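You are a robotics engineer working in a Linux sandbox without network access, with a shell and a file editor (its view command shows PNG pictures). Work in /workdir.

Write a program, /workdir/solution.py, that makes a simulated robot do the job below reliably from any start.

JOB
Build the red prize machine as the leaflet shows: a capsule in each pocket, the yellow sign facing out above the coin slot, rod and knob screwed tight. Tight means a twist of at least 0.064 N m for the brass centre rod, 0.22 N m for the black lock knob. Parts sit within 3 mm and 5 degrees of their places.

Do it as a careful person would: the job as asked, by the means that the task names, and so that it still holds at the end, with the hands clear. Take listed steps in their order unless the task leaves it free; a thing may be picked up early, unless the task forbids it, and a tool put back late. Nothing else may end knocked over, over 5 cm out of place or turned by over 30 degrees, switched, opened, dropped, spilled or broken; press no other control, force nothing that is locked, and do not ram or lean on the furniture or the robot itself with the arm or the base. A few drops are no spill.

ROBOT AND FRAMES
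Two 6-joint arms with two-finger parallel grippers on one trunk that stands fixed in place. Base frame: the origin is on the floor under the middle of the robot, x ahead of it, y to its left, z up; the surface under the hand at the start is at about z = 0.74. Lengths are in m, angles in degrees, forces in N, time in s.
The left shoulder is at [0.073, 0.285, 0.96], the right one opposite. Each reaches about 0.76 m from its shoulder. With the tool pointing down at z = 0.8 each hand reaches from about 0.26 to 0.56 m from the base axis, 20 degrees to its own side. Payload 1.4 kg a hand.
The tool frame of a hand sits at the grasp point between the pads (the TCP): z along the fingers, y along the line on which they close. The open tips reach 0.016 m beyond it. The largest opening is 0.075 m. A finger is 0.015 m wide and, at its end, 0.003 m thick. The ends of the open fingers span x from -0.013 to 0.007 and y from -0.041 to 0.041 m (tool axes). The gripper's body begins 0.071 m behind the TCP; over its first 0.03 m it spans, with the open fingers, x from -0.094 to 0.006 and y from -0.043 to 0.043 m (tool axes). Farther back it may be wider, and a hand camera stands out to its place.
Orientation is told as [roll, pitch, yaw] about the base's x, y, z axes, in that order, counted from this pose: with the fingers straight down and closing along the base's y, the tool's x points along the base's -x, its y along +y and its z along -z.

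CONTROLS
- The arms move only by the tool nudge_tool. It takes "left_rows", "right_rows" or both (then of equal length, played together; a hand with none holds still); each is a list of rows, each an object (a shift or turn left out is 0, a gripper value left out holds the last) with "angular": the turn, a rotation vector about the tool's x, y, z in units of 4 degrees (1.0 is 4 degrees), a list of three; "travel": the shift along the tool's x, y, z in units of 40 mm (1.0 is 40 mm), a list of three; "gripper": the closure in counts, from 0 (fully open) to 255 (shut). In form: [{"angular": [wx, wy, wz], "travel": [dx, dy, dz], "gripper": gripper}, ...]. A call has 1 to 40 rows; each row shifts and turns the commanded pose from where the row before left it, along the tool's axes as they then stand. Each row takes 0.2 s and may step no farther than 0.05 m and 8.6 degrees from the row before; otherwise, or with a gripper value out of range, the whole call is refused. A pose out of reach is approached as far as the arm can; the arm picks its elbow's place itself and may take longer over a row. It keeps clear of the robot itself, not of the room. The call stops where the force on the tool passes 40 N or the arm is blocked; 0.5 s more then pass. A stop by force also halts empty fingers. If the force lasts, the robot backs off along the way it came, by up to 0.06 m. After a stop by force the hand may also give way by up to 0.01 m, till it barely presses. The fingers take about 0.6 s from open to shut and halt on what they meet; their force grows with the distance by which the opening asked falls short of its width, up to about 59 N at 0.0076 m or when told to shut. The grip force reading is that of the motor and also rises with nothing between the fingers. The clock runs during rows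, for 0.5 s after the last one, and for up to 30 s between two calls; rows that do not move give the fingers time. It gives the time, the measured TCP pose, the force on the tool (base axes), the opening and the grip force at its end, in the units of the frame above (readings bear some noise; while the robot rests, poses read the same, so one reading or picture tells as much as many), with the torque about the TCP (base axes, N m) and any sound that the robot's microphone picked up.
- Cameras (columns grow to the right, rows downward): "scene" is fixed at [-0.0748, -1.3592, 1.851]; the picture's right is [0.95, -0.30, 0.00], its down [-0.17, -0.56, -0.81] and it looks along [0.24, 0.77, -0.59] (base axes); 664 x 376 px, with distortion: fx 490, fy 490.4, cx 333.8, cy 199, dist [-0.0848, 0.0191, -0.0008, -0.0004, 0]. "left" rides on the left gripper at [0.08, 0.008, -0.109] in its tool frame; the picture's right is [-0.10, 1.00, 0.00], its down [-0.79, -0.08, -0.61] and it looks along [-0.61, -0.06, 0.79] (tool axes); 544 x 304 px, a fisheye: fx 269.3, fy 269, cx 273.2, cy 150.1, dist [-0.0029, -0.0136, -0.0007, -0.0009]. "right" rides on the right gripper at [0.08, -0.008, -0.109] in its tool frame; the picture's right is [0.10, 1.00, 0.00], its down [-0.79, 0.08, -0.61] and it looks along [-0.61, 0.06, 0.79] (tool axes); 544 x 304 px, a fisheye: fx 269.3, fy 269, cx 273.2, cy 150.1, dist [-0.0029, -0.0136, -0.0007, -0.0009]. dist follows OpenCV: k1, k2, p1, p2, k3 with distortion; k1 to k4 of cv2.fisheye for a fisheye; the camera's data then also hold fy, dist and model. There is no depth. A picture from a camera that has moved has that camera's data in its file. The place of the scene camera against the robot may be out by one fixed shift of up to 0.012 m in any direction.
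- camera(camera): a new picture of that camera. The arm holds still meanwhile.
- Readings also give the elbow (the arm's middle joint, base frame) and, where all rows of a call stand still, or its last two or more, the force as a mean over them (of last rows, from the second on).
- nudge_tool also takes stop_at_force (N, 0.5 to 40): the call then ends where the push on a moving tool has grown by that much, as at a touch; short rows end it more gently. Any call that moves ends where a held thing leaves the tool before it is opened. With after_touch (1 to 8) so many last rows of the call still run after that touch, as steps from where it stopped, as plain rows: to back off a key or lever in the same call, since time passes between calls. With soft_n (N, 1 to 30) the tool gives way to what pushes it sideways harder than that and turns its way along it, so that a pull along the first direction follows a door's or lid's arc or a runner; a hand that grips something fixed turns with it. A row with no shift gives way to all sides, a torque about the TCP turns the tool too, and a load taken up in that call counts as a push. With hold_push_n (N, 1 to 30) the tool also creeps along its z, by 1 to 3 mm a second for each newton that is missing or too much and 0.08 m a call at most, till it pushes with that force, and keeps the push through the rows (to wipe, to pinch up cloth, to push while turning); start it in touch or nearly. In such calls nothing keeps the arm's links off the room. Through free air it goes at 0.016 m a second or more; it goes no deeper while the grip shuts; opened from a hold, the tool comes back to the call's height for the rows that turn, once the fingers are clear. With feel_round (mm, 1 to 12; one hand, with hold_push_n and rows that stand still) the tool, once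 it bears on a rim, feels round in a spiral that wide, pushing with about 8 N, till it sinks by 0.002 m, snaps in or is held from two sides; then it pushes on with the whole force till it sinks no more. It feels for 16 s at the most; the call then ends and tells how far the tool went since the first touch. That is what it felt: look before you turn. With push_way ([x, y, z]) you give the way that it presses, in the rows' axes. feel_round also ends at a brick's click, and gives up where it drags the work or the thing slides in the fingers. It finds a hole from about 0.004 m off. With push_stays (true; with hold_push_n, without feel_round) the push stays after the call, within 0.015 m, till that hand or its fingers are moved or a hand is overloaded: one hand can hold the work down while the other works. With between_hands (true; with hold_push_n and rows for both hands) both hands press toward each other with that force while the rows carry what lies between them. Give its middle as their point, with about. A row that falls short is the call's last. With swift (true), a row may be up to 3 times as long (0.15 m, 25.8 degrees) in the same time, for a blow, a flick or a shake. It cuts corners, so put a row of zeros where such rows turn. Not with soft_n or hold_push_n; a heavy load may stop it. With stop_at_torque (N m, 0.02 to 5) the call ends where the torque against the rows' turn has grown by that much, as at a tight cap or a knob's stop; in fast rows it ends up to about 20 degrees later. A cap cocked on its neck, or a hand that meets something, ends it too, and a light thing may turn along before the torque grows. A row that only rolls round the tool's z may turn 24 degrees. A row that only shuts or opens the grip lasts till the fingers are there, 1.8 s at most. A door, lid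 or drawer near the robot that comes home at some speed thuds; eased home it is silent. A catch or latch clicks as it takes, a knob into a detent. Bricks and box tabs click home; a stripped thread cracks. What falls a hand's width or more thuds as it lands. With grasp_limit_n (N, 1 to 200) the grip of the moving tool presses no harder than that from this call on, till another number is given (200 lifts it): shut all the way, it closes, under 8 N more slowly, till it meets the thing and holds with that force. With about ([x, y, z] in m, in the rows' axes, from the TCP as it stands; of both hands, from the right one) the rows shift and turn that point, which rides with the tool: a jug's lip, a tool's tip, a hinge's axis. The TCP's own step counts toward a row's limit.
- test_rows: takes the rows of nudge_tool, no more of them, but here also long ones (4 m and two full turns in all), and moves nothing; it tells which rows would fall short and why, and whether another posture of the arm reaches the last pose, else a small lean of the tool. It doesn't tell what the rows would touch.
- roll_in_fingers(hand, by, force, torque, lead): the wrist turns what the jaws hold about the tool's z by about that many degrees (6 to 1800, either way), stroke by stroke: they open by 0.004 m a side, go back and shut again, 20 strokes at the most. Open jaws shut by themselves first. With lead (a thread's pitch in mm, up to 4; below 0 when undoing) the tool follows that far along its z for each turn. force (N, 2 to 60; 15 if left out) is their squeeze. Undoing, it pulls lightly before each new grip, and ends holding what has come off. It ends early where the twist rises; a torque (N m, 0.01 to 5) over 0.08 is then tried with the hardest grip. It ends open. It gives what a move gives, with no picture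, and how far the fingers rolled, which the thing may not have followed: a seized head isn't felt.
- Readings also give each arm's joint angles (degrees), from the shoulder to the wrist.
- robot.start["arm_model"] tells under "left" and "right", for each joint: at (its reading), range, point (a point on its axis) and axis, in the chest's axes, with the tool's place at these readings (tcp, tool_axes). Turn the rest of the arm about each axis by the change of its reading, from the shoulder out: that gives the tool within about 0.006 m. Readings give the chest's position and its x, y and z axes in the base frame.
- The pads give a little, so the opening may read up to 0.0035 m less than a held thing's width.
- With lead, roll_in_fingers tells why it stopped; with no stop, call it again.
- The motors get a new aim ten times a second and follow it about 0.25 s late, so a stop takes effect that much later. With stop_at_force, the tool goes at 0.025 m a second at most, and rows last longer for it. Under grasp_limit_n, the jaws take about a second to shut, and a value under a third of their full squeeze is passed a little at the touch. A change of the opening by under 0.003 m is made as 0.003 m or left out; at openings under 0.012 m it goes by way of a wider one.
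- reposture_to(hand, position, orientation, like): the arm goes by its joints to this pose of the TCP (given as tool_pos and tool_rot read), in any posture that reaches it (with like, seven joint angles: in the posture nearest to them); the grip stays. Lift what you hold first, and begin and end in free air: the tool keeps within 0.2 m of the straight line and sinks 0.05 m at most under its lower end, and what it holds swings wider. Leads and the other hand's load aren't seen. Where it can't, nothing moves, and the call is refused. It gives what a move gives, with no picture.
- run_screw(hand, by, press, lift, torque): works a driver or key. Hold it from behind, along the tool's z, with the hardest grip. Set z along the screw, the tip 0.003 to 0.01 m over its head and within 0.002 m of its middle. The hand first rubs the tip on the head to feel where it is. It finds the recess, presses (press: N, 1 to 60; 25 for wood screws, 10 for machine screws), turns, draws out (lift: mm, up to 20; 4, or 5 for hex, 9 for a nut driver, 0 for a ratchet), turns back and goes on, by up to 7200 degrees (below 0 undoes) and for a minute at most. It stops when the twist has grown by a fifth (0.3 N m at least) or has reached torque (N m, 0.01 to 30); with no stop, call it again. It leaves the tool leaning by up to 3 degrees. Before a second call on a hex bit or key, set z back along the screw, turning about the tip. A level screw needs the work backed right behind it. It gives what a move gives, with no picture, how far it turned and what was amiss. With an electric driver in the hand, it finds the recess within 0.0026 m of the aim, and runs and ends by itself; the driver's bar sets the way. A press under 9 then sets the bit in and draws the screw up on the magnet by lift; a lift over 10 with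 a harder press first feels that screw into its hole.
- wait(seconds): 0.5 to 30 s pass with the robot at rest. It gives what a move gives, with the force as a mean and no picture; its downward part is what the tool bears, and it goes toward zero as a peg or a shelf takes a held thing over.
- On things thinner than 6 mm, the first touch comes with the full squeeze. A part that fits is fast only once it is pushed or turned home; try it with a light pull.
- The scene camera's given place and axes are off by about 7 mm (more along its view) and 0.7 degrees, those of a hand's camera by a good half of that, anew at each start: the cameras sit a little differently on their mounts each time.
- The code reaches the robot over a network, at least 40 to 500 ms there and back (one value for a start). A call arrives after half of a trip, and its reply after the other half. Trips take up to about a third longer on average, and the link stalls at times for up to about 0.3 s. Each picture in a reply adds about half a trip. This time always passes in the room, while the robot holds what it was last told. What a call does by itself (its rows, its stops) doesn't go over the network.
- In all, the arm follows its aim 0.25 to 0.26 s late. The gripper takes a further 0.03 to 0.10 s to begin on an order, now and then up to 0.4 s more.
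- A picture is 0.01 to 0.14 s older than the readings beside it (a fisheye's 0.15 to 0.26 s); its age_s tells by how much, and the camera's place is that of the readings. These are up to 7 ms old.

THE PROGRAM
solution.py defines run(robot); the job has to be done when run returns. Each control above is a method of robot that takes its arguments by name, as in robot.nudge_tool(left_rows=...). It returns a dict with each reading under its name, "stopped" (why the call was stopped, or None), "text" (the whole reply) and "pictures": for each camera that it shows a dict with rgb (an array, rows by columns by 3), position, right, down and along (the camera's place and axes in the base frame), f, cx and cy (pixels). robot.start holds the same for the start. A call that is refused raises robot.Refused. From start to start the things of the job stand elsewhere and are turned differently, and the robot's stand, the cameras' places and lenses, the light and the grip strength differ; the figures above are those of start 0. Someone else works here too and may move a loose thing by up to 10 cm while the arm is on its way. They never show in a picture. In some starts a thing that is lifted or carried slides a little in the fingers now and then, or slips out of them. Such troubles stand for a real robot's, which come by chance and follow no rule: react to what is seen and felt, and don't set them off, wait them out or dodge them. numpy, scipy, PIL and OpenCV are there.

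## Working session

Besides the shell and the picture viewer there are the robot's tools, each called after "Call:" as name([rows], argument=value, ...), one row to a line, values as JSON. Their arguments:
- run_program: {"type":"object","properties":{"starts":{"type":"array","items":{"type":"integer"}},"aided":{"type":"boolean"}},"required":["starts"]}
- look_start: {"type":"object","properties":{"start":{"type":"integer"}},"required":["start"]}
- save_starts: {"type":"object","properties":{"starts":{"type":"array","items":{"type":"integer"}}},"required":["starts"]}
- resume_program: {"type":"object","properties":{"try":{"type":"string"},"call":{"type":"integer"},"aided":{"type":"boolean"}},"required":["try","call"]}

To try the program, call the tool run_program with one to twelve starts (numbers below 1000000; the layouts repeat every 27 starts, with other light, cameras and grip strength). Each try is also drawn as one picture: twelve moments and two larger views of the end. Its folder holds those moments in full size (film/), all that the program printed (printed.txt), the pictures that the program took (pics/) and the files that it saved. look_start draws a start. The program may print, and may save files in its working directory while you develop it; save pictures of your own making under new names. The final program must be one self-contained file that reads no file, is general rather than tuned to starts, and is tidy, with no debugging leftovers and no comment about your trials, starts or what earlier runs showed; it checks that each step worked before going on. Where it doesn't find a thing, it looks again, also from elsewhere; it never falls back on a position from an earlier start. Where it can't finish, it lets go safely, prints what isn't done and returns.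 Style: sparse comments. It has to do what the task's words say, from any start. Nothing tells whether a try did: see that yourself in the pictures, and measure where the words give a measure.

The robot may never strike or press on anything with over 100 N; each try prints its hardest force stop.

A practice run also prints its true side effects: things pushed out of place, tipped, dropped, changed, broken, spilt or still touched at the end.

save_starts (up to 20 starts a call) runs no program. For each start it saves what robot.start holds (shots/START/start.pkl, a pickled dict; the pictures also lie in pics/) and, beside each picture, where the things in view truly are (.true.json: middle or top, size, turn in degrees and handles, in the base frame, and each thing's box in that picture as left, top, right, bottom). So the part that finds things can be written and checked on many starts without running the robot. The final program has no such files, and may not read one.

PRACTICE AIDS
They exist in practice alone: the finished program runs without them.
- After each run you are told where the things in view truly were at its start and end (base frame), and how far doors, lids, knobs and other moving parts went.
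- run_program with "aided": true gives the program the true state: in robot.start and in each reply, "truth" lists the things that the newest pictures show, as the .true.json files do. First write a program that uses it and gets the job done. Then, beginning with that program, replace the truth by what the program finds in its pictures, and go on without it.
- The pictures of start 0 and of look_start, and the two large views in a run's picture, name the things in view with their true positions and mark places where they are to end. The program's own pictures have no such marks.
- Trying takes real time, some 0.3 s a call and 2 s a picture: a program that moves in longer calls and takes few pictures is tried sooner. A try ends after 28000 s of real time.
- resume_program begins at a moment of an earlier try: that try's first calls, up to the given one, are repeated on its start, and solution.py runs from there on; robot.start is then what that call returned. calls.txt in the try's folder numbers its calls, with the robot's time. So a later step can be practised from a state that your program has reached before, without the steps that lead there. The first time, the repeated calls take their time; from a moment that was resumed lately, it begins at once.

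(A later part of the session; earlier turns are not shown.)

View /tmp/x.png

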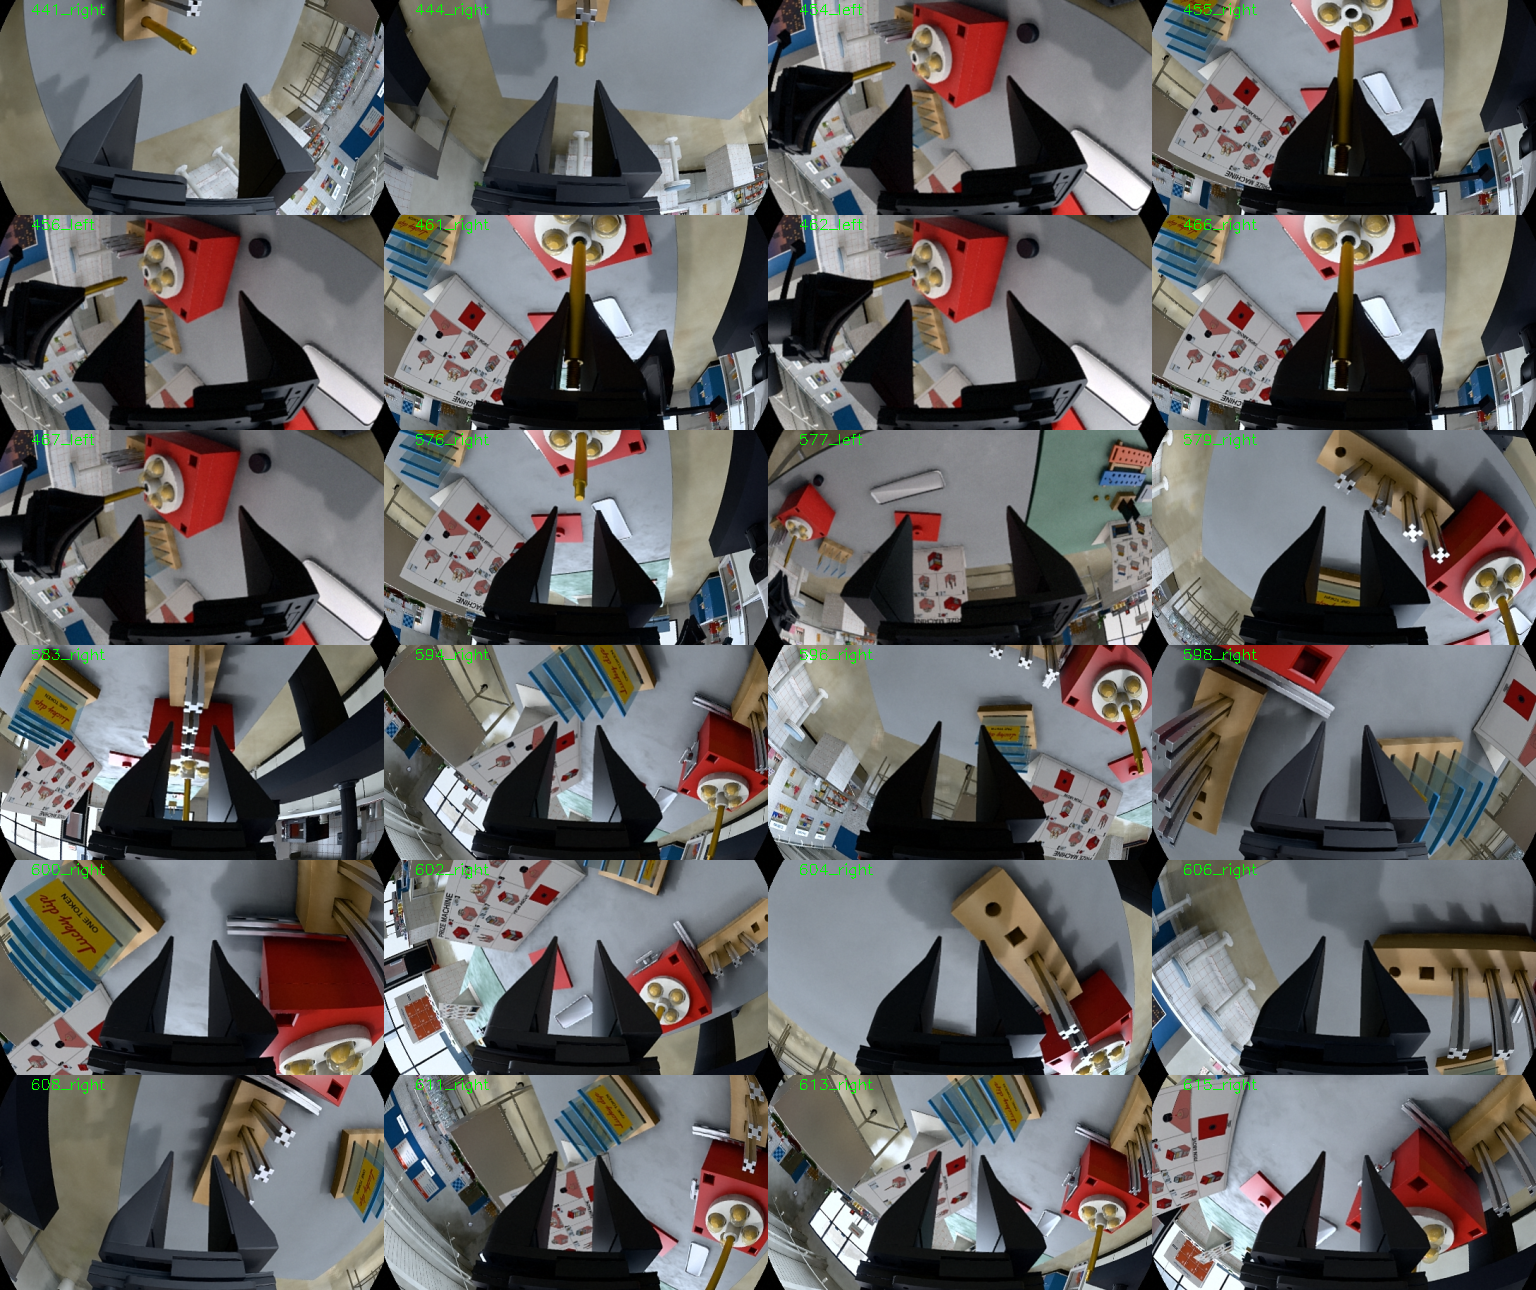

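```bash
cd /workdir && cat src/i_move.py src/j_job.py
```

```text
# ---------------------------------------------------------------- bringing things into reach

FRICTION, RELIEF, FRICTION_ARM = {BASE: 9.5, PANE_RACK: 2.5}, {BASE: 12.0, PANE_RACK: 0.0}, 0.075
LOW_BALLS = np.array([(84, 0, -118, 24), (-8, -28, -86, 19), (-8, 28, -86, 19), (-44, 0, -166, 48)]) / 1000


class Mover(Worker):
    """Slides the base, and if need be the pane rack or a far part, to where the arms can work on them."""

    def slideways(self, thing, step, steps, turn, turns):
        """Poses to which the thing can be slid, the cost of getting there, and a function that gives the way."""
        size = (2 * steps + 1, 2 * steps + 1, 2 * turns + 1)
        cells = np.indices(size).reshape(3, -1).T - [steps, steps, turns]
        poses = np.tile(np.eye(4), (len(cells), 1, 1))
        poses[:, :3, :3] = about(2, heading(thing.pose) + cells[:, 2] * turn)
        poses[:, :3, 3] = thing.pos + cells * [step, step, 0]
        feet = thing.shape.foot @ np.swapaxes(poses[:, :3, :3], 1, 2) + poses[:, None, :3, 3]
        others = [body for body in self.room.standing() if body is not thing and body.holder is None]
        fixed, loose = (self.room.elbowroom([body.skin for body in others if (body.shape in PORTABLE) == portable], feet).min(1)
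                        for portable in (False, True))
        start = len(cells) // 2
        toll = 1 + 4 * np.exp(-fixed / 0.01) + 2 * np.exp(-loose / 0.01) + 4 * (loose < 0.008)
        toll[fixed < min(0.008, fixed[start] - 0.001)] = np.inf
        index, links = np.arange(len(cells)).reshape(size), []
        for move in list(itertools.product((-1, 0, 1), repeat=3))[14:]:
            a, b = (index[tuple(slice(max(0, sign * d), n + min(0, sign * d)) for d, n in zip(move, size))].ravel() for sign in (-1, 1))
            cost = np.linalg.norm(np.array(move) * [step, step, 0.1 * turn]) * (toll[a] + toll[b]) / 2
            links.append(np.c_[cost, a, b][np.isfinite(cost)])
        cost, a, b = np.vstack(links).T
        graph = coo_matrix((cost, (a.astype(int), b.astype(int))), (len(cells),) * 2)
        effort, before = dijkstra(graph, directed=False, indices=start, return_predecessors=True)
        reached = np.flatnonzero(np.isfinite(effort))

        def way(i):
            chain = [reached[i]]
            while chain[-1] != start:
                chain.append(before[chain[-1]])
            return poses[chain[::-1]]

        return poses[reached], 2 * effort[reached] + 2 * np.exp(-fixed[reached] / 0.02), way

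    def strains(self, poses, heights, avoid=False):
        """For each pose of a pane and each hold, a cost that grows as the right arm nears its limits or the machine."""
        tools = poses[:, None] @ KINDS[PANE].holds
        margin = np.min([self.right.margin(self.right.solve(shift(z=z) @ tools)) for z in heights], axis=0)
        cost = 8 / np.maximum(margin, 3) + 2 * np.maximum(6 - margin, 0)
        if avoid:
            balls = carried(tools, LOW_BALLS) - np.r_[self.base.pos, 0]
            gap = np.maximum(np.hypot(balls[..., 0], balls[..., 1]) - 0.09, balls[..., 2] - 0.195) - balls[..., 3]
            cost += 250 * np.maximum(0.015 - gap.min(-1), 0)
        return cost

    def rack_way(self, pane, front=None, toll=2.5):
        """A way for the pane rack that brings this pane into reach; toll is the cost of moving it at all.
        The sign pane, its handle, goes last and is taken with the rack back near home."""
        rack, kind, sign = pane.holder, KINDS[PANE], self.every(SIGN)[0]
        poses, cost, way = self.slideways(rack, 0.01, 17 if pane is sign else 12, 5 * DEG, 15 if pane is sign else 10)
        moved = np.linalg.norm((poses - rack.pose)[:, :3] * [0.07, 0.07, 0, 1], axis=(1, 2))
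        away = self.astray(poses)
        astray = away > np.where(moved < 1e-6, 0.9, 0.8)
        cost += toll * (moved > 1e-6) if toll else 100 * (moved < 0.012)
        if pane is sign:
            cost += astray * (200 + 20 * away)
        else:
            cost += astray * (5 + 0.5 * away + 4 * np.maximum(away - 2.8, 0))
            cost += 2 * (kind.costs + self.strains(poses @ pane.slot, (0, 0.055), True)).min(1)
        some = np.flatnonzero(~astray)
        holding = kind.costs + (0 if front is None else self.strains(front[None], (0, kind.entry + 0.012))[0])
        cost[some] += (holding + self.strains(poses[some] @ sign.slot, (0, 0.055), True)).min(1)
        return way(np.argmin(cost))

    def astray(self, poses):
        """How far the pane rack at these poses is from home, as a share of what is allowed."""
        turned = wrap(np.arctan2(poses[..., 1, 0], poses[..., 0, 0]) - heading(self.home))
        return np.maximum(np.linalg.norm(poses[..., :3, 3] - self.home[:3, 3], axis=-1) / 0.05, np.abs(turned) / (31.5 * DEG))

    def base_way(self, tries):
        """A way for the base to a place where both arms work well and all four panes can go in.
        With every try, more has to be gained by it."""
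        kind, start, sign = KINDS[PANE], self.base.pose, self.every(SIGN)[0]
        poses, cost, way = self.slideways(self.base, 0.015, 18, 10 * DEG, 18)
        left, right = (np.linalg.norm((poses[:, :3, 3] - arm.foot)[:, :2], axis=1) for arm in self.arms)
        cost += ((right - 0.4) / 0.07) ** 2 + (np.maximum(left - 0.5, 0) / 0.08) ** 2
        cost += (0.8 + 0.6 * tries) * (np.abs(poses - start).max((1, 2)) > 1e-6)
        best = np.argsort(cost)[:2500]
        putting = [kind.costs + self.strains(poses[best] @ wall, (0, kind.entry + 0.012)) for wall in WALLS]
        cost = cost[best] + sum(costs.min(1) for costs in putting[1:])
        self.base.pose = place = poses[best[np.argmin(cost + putting[0].min(1))]]
        stand = self.rack_way(self.every(PANE)[-1])[-1]
        if self.astray(stand) > 0.8:
            stand = self.rack_way(sign)[-1]
        taking = self.strains(stand[None] @ sign.slot, (0, 0.055), True)
        self.base.pose = start
        cost += (putting[0] + taking).min(1) + 15 * np.linalg.norm(poses[best, :3, 3] - place[:3, 3], axis=1)
        return way(best[np.argmin(cost)])

    def handhold(self, thing, handle, way, gape, twist=0.0):
        """The arm and the hold on the handle that go farthest along the way, and how many of its poses they reach."""
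        kind = KINDS[thing.shape]
        pads = carried(kind.holds, finger_points(0))[..., :3]
        holds = np.array([nudged(hold, np.r_[0, 0, 0, 0, 0, twist], pad[pad[:, 2] < handle.shape.height].mean(0))
                          for hold, pad in zip(kind.holds, pads)])
        tools = (way @ inverse(thing.pose) @ self.tipped(handle))[:, None] @ holds
        tools[0] = self.astride(handle, holds)
        options, yielding = [], self.neighbours(handle) * (gape < kind.gape)
        for arm in self.arms:
            q, above = arm.solve(tools), arm.solve(shift(z=self.rise(handle)) @ tools)
            margin = np.minimum.accumulate(np.minimum(arm.margin(q), arm.margin(above)))
            for i in np.flatnonzero(margin[0] > 4):
                if self.room.clearance(arm, [q[0, i], above[0, i]], gape, alone=True, yielding=yielding).min() > 0.001:
                    free = margin[:, i] > 4
                    free[free] = self.room.clearance(arm, q[free, i], gape, [thing] + self.riders(thing), alone=True) > 0.004
                    count = int(np.cumprod(free).sum())
                    if count >= min(2, len(way)):
                        cost = kind.costs[i] + 8 / margin[count - 1, i] + self.staleness(thing, arm, q[0, i])
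                        options.append((cost - 6 * count / len(way), arm, holds[i], count))
        return min(options, key=lambda option: option[0])[1:] if options else None

    def tow(self, arm, thing, grasp, way):
        """Pulls the gripped thing along the way, as hard as it takes to keep it sliding.
        The hand bears some of the base's weight, or it would tip, and grips anew before it creeps off."""
        kind, metric = KINDS[thing.shape], np.array([1, 1, 0, 0, 0, FRICTION_ARM])
        pull, stalls, gripped = 0.5, 0, 0
        for tug in range(20 + 6 * len(way)):
            before = thing.pose
            gaps = [np.linalg.norm(twist_between(before, pose) * metric) for pose in way]
            ahead = next((i for i in range(np.argmin(gaps) + 1, len(way)) if gaps[i] > 0.012), -1)
            if gaps[ahead] < 0.004 or stalls > 3:
                return
            if thing is self.base and tug > gripped + 9 and 0.0045 < (arm.tool() - before @ grasp)[2, 3] < 0.009:
                self.follow(arm, [arm.aim, arm.joints], 0.012)
                self.unclasp(arm, kind.width + 0.01)
                self.settle(arm, before @ grasp, within=0.0015)
                self.fingers(arm, 0, kind.force)
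                pull, gripped = 0.85 * pull, tug
                self.note('regrip')
            if not kind.held_at(arm.opening):
                return
            course = twist_between(before, way[ahead]) / gaps[ahead]
            goal = nudged(before, course * min(gaps[ahead], 0.006)) @ grasp
            q, load = arm.solve(goal), pull * FRICTION[thing.shape] * course * metric ** 2
            if arm.margin(q) < 0:
                return
            strain = arm.strain(q, np.r_[before[:2, 3], goal[2, 3]], load[:3] + UP * RELIEF[thing.shape], load[3:])
            if not self.follow(arm, [arm.aim, q + strain], 0.012, 0):
                return
            tool = arm.tool()
            turn = yawed(np.angle(complex(*tool[:2, 1]) / complex(*grasp[:2, 1])))
            thing.pose = shift(*(tool - turn @ grasp)[:2, 3], TABLE) @ turn
            gained = twist_between(before, thing.pose) * metric ** 2 @ course
            pull = float(np.clip(pull + np.clip(25 * (0.006 - gained), -0.15, 0.12), 0, 1.7))
            stalls = stalls + 1 if gained < 0.001 and pull > 1.69 else 0
            self.note('tug %.2f %.1f %d' % (pull, gained * 1e3, ahead), None, None, twist_between(tool, thing.pose @ grasp))

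    def drag(self, thing, handle, way):
        """Grips the handle and slides the thing along the way, as far as one grip goes."""
        wide, narrow = KINDS[thing.shape].gape, KINDS[handle.shape].gape
        turning = math.copysign(DEG, wrap(heading(way[-1]) - heading(way[0])))
        twists = (10, 20, 30, -10, -20, -30, 40, -40) * (thing is not handle)
        for gape, twist in [(wide, 0), (narrow, 0)] + [(wide, twist) for twist in twists]:
            found = self.handhold(thing, handle, way[:1] if twist else way, gape, twist * turning)
            if found:
                break
        else:
            raise Trouble(f"no hold by which to slide the {thing.name}")
        arm, hold, count = found
        self.note('drag %s %s tilt %.0f: %d of %d' % (thing.name, arm.name, lean(hold @ DOWN) / DEG, count, len(way)))
        self.tried.append((thing, arm, arm.solve(self.astride(handle, hold))))
        self.grip(arm, handle, hold, gape)
        self.tried.pop()
        if count > 1:
            self.tow(arm, thing, inverse(thing.pose) @ handle.pose @ hold, way[:count])
        elif thing is not handle:
            twist = wrap(np.angle(complex(*arm.tool()[:2, 1]) / complex(*thing.pose[:2, 1])), math.pi)
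            thing.pose = nudged(thing.pose, np.r_[0, 0, 0, 0, 0, twist], arm.tool()[:3, 3])
        self.withdraw(arm, handle, gape)

    @staticmethod
    def hook(arm, part, tilt, inward=0.0):
        """The tool's pose with the back of the shut fingers on the part's far edge, that much nearer to the arm."""
        bearing = math.atan2(*(part.pos - arm.foot)[1::-1])
        edge = yawed(bearing, part.pos) @ shift(KINDS[part.shape].width / 2 - inward, 0, part.shape.height)
        sideways = yawed(-arm.side * math.pi / 2) @ shift(0.002, -0.0055 * arm.side, -0.009)
        return edge @ pitched(3 * inward - tilt * DEG) @ DOWN @ sideways

    def rake(self, arm, part):
        """Draws a part that lies too far out for any hold toward the arm."""
        self.locate(arm, part)
        tilt = next((t for t in range(44, 68, 2) if arm.margin(arm.solve(self.hook(arm, part, t))) > 3), 68)
        above = shift(z=0.025) @ self.hook(arm, part, tilt)
        entry = above @ shift(z=-max(0.04, part.pos[0] - self.room.wall + 0.04))
        self.go(arm, entry, 0)
        self.slide(arm, entry, above)
        self.settle(arm, above, within=0.0015)
        self.confirm(self.view(arm), part, 0.6)
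        inward = np.r_[np.zeros(8), np.linspace(0, 0.07, 24)]
        tools = np.array([self.hook(arm, part, tilt, by) for by in inward])
        q, out = arm.solve(tools), unit((part.pos - arm.foot) * [1, 1, 0])
        raked = np.c_[part.middle - np.outer(inward, out), np.full(len(q), part.shape.size)]
        gaps = self.room.gaps(np.concatenate([rough_balls(arm, q, 0), raked[:, None]], 1), self.room.standing([part]))
        count = int(np.cumprod((gaps > 0) & (arm.margin(q) > 0)).sum())
        self.note('rake tilt %d count %d' % (tilt, count))
        if count > 10:
            loads = (1.5 + part.shape.weight) * (UP + np.outer(inward > 0, out))
            path = [joints + arm.strain(joints, tool[:3, 3], -load) for joints, tool, load in zip(q, tools, loads)]
            self.play(arm, np.vstack([np.linspace(arm.aim, path[0], 9)[1:], path[8:count]]))
            part.pose = shift(*-inward[count - 1] * out) @ part.pose
            entry = shift(z=0.06) @ tools[count - 1] @ shift(z=-0.06)
            self.follow(arm, [arm.aim, arm.solve(shift(z=0.035) @ tools[count - 1])], 0.01)
        self.slide(arm, arm.tool(), entry)

    def free_spots(self, part, radius, outlines=()):
        """Spots on the table, best first, that are that far from the other things and from these outlines."""
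        spots = table_grid(0.02).reshape(-1, 3)
        room = self.room.elbowroom([*outlines, *(body.skin for body in self.room.standing([part]))], spots) - radius
        cost = np.linalg.norm(spots - part.pos, axis=1) + 2 * np.maximum(spots[:, 0] - 0.5, 0) - 4 * np.minimum(room, 0.05)
        return spots[room > 0.012][np.argsort(cost[room > 0.012])]

    def put_down(self, part, poses):
        """Puts the part on the table in one of the poses. False if no hold suits."""
        seats = [inverse(self.base.pose) @ pose for pose in poses]
        if not self.choose(part, seats):
            return False
        arm, seat = self.take(part, seats)
        self.lift(arm)
        self.go(arm, self.aimed(arm, seat, 0.025))
        self.lower(arm, seat, 0.0)
        self.release(arm, None, self.base.pose @ seat)
        return True

    def set_aside(self, part, outlines):
        """Puts a part down on a free spot, clear of these outlines."""
        spots = self.free_spots(part, np.linalg.norm(part.shape.foot, axis=1).max(), outlines)
        for some in np.array_split(spots, 1 + len(spots) // 6)[:8]:
            if self.put_down(part, [yawed(heading(part.pose) + a, spot) for spot in some for a in (-0.7, 0, 0.7)]):
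                return
        raise Trouble(f"no room to put the {part.name} aside")

    def turn_up(self, part, seats):
        """Stands a fallen part up, or lays it another way, so that a hold on it suits one of the seats."""
        def suits(pose):
            part.pose = pose
            free = all(other.distance(part.skin).min() > 0.012 for other in self.room.standing([part]))
            choice, part.pose = free and self.choose(part, seats), start
            return choice

        start, over = part.pose, lean(part.pose) > 140 * DEG
        tilts = (90,) if over or part.shape in STICKS else (0, 90, 90)
        spots = self.free_spots(part, 0.8 * part.shape.size)[:150:3] if self.choose(part, [inverse(self.base.pose) @ start]) else ()
        for spot, tilt in zip(np.repeat(spots, 3, axis=0), itertools.cycle(tilts)):
            angle = self.room.rng.uniform(-math.pi, math.pi)
            pose, *askew = (yawed(angle + off, spot) @ part.shape.resting(tilt) for off in (0, -0.15, 0.15))
            poses = [pose @ yawed(roll) for roll in (QUARTERS if over else [0])]
            if self.choose(part, inverse(self.base.pose) @ poses) and all(map(suits, askew)) and self.put_down(part, poses):
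                return
        raise Trouble(f"no hold on the fallen {part.name}")

    def haul(self, thing, handle, plan):
        """Slides a thing till plan finds nothing more to gain. True if it was moved."""
        moved = False
        self.locate(self.right, handle)
        for tries in range(12):
            way = plan(tries)
            if len(way) == 1:
                break
            swept = [apply(pose, thing.shape.skin) for pose in way]
            blocking = [body for body in self.every(*PORTABLE) if body.holder is None and self.room.elbowroom(
                swept, apply(body.pose, body.shape.foot), False).min() < 0.008]
            try:
                if blocking:
                    self.set_aside(blocking[0], swept)
                else:
                    moved = True
                    self.drag(thing, handle, way)
            except Trouble as trouble:
                self.note('trouble %s' % trouble)
                self.let_go()
            self.follow_base() if thing is self.base else self.locate(self.right, handle)
        return moved

    def let_go(self):
        """Puts what the hands hold back where it came from."""
        for arm in self.arms:
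            if arm.held:
                holder, seat, grasp, _, draw = arm.source
                place = inverse(self.base.pose) @ (holder.pose @ seat if holder else seat)
                for (x, y), arm.grasp in itertools.product(1.5 * PECKS[2:-1], (grasp, arm.grasp)):
                    self.go(arm, self.aimed(arm, place @ shift(x, y), draw))
                    self.settle(arm, self.aimed(arm, place @ shift(x, y), draw), arm.held.pos)
                    if self.lower(arm, place @ shift(x, y), 0.0) < 0.006:
                        break
                    self.back_off(arm, place, draw)
                else:
                    self.lower(arm, place, 0.0)
                self.release(arm, holder, seat)


# ---------------------------------------------------------------- the job

class Builder(Mover):
    """Follows the leaflet."""

    def mounted(self, *shapes):
        return [body for body in self.every(*shapes) if body.holder is self.base]

    def waiting(self, *shapes):
        return [body for body in self.every(*shapes) if body.holder is not self.base]

    def anchors(self, part, seat):
        """The mounted parts that form this seat."""
        if part.shape in (PANE, SIGN):
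            return [post for post in self.mounted(POST) if np.linalg.norm((post.seat - seat)[:2, 3]) < 0.07]
        return self.mounted({CAPSULE: WHEEL, LID: ROD, KNOB: ROD}.get(part.shape))

    def mount(self, part, seats, torque=None, others=()):
        """Puts the part in one of the seats, or if need be of the others, screws it tight if a torque is given, and checks it."""
        troubles, lost = 0, False
        for _ in range(8):
            try:
                self.let_go()
                if lost:
                    seats, lost = self.retrieve(part, seats, others), False
                threaded, fallen = torque and part.holder is self.base, part.fallen
                if self.racked(part):
                    self.bring(part, seats)
                elif part.holder is None and part.shape in PORTABLE and not fallen:
                    self.draw_in(part, seats)
                arm, seat = self.take(part, [shift(z=(seats[0] - part.seat)[2, 3]) @ part.seat] if threaded else seats)
                if not threaded:
                    self.lift(arm)
                    seat = self.insert(arm, seat, self.anchors(part, seat))
                if torque and not fallen:
                    self.park(self.room.other(arm))
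                    self.screw(arm, seat, torque)
                else:
                    self.release(arm, self.base, seat)
                if not (torque and fallen):
                    return self.inspect(arm, part)
            except Trouble as trouble:
                self.note('trouble %s' % trouble)
                troubles, lost = troubles + 1, True
                if troubles > 4:
                    raise
        raise Trouble(f"the {part.name} does not stay in its place")

    def retrieve(self, part, seats, others):
        """Looks whether the part has strayed, and readies a fallen one to be taken. Returns the seats to try."""
        if part.shape not in STRAYS or part.holder and part.holder.shape is not TRAY and self.peer(self.nearer(part), part):
            return seats
        for _ in range(3):
            if not (self.find_stray(part) and part.fallen) or self.choose(part, seats):
                break
            if self.choose(part, others):
                return others
            self.turn_up(part, seats)
        return seats

    def bring(self, pane, seats):
        """Slides the rack, where that is needed, till a hold on the pane suits one of the seats."""
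        sign = self.every(SIGN)[0]
        if pane is sign or len(self.riders(pane.holder)) == 4 or not self.choose(pane, seats):
            self.haul(pane.holder, sign, lambda tries: self.rack_way(
                pane, self.base.pose @ WALLS[0], (2.5 + 0.5 * tries) * bool(self.choose(pane, seats))))

    def draw_in(self, part, seats):
        """Rakes a far part in till a hold on it suits one of the seats."""
        arm = self.nearer(part)
        for _ in range(3):
            if np.linalg.norm((part.pos - arm.foot)[:2]) > 0.57 and not self.choose(part, seats):
                self.rake(arm, part)

    def inspect(self, arm, part):
        """Checks in pictures that the part sits in its seat, and not next to it."""
        seat, views = part.seat, [self.view(arm), self.view(self.room.other(arm))]
        for share in (0.5, 0.47, 0.44, 0.4):
            if not self.track(views):
                self.follow_base()
            fits, misses = [], []
            for doubt in (1, 4):
                fits.append(self.refine(views, {part: own_axes(part, spread(doubt, doubt, 1.5 * doubt, 0.5, 0.5, 1))}, [self.base]))
                self.note('inspect' if doubt == 1 else 'wide', fits[-1], part, self.offset(part, seat))
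                misses.append(np.linalg.norm(self.offset(part, seat)[:3]))
                fits[-1].undo()
            astray = misses[0] > 0.0033 or misses[1] > 0.0055 and fits[1].score(part) > fits[0].score(part) + 20
            if fits[0].shows(part, share, above=0.09 if part.shape in (PANE, SIGN) else -1.0) and not astray:
                return
            top = part.skin[part.shape.skin[:, 2] > part.shape.height - 0.01]
            views = [self.look(hand, top, (0.16, 0.3), (25, 60), lambda q, cameras: self.room.rng.uniform(0, 0.6, len(q)),
                               [part], 0.6, [self.deck()]) or self.view(hand) for hand in self.arms]
        raise Trouble(f"the {part.name} is not in its place")

    def vacant(self, seats, *shapes):
        taken = [body.seat[:2, 3] for body in self.mounted(*shapes)]
        return [seat for seat in seats if all(np.linalg.norm(seat[:2, 3] - place) > 0.015 for place in taken)]

    def farthest(self, seats):
        """Those of the seats that lie farthest from the robot."""
        away = [np.linalg.norm((self.base.pose @ seat)[:2, 3] - self.right.foot[:2]) for seat in seats]
        return [seat for seat, distance in zip(seats, away) if distance > max(away) - 0.001]

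    def prepare(self):
        """Finds the kit and slides the base to a good place, again if it does not stay there."""
        self.survey()
        self.home = self.every(PANE_RACK)[0].pose
        for _ in range(3):
            start = self.base.pos
            moved = self.haul(self.base, self.base, self.base_way)
            site = self.base.pos
            if moved:
                self.calibrate(5 if np.linalg.norm(site - start) > 0.06 else 3)
            if np.linalg.norm(self.base.pos - site) < 0.015:
                return

    def wheel(self):
        self.mount(self.every(WHEEL)[0], [yawed(a, UP * DECK) for a in QUARTERS])

    def capsules(self):
        seats = [yawed(a) @ yawed(b, (POCKET, 0, DECK)) for a in QUARTERS for b in ANY_WAY]
        for capsule in self.waiting(CAPSULE):
            self.mount(capsule, self.vacant(seats, CAPSULE))

    def rod(self):
        self.mount(self.every(ROD)[0], [yawed(a, UP * (DECK + 0.0095)) for a in ANY_WAY], 0.1)

    def posts(self):
        seats = [yawed(a, (x, y, DECK - 0.024)) for x, y in CORNERS for a in QUARTERS]
        for post in self.waiting(POST)[::-1]:
            self.mount(post, self.farthest(self.vacant(seats, POST)), others=self.vacant(seats, POST))

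    def panes(self):
        seats = [wall @ yawed(a) for wall in WALLS[1:] for a in (0, math.pi)]
        for pane in self.waiting(PANE)[::-1]:
            self.mount(pane, self.vacant(seats, PANE))
        self.mount(self.every(SIGN)[0], WALLS[:1])

    def lid(self):
        self.mount(self.every(LID)[0], [yawed(a, UP * (DECK + 0.094)) for a in QUARTERS])

    def knob(self):
        self.mount(self.every(KNOB)[0], [yawed(a, UP * (DECK + 0.13)) for a in ANY_WAY], 0.3)

    def clear_away(self):
        """Empties both hands and takes them clear of the work."""
        for _ in range(3):
            with suppress(Trouble):
                self.let_go()
        for arm in self.arms:
            with suppress(Trouble):
                if not arm.held:
                    self.unclasp(arm, min(arm.opening + 0.012, 0.075))
                self.park(arm)


def run(robot):
    builder = Builder(robot)
    steps = [builder.wheel, builder.capsules, builder.rod, builder.posts, builder.panes, builder.lid, builder.knob]
    try:
        builder.prepare()
        while steps:
            steps[0]()
            del steps[0]
        print("The prize machine is built.")
    except (Trouble, robot.Refused) as trouble:
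        print(f"Stopped: {trouble}. Not done: {', '.join(step.__name__ for step in steps)}.")
    finally:
        builder.clear_away()
```

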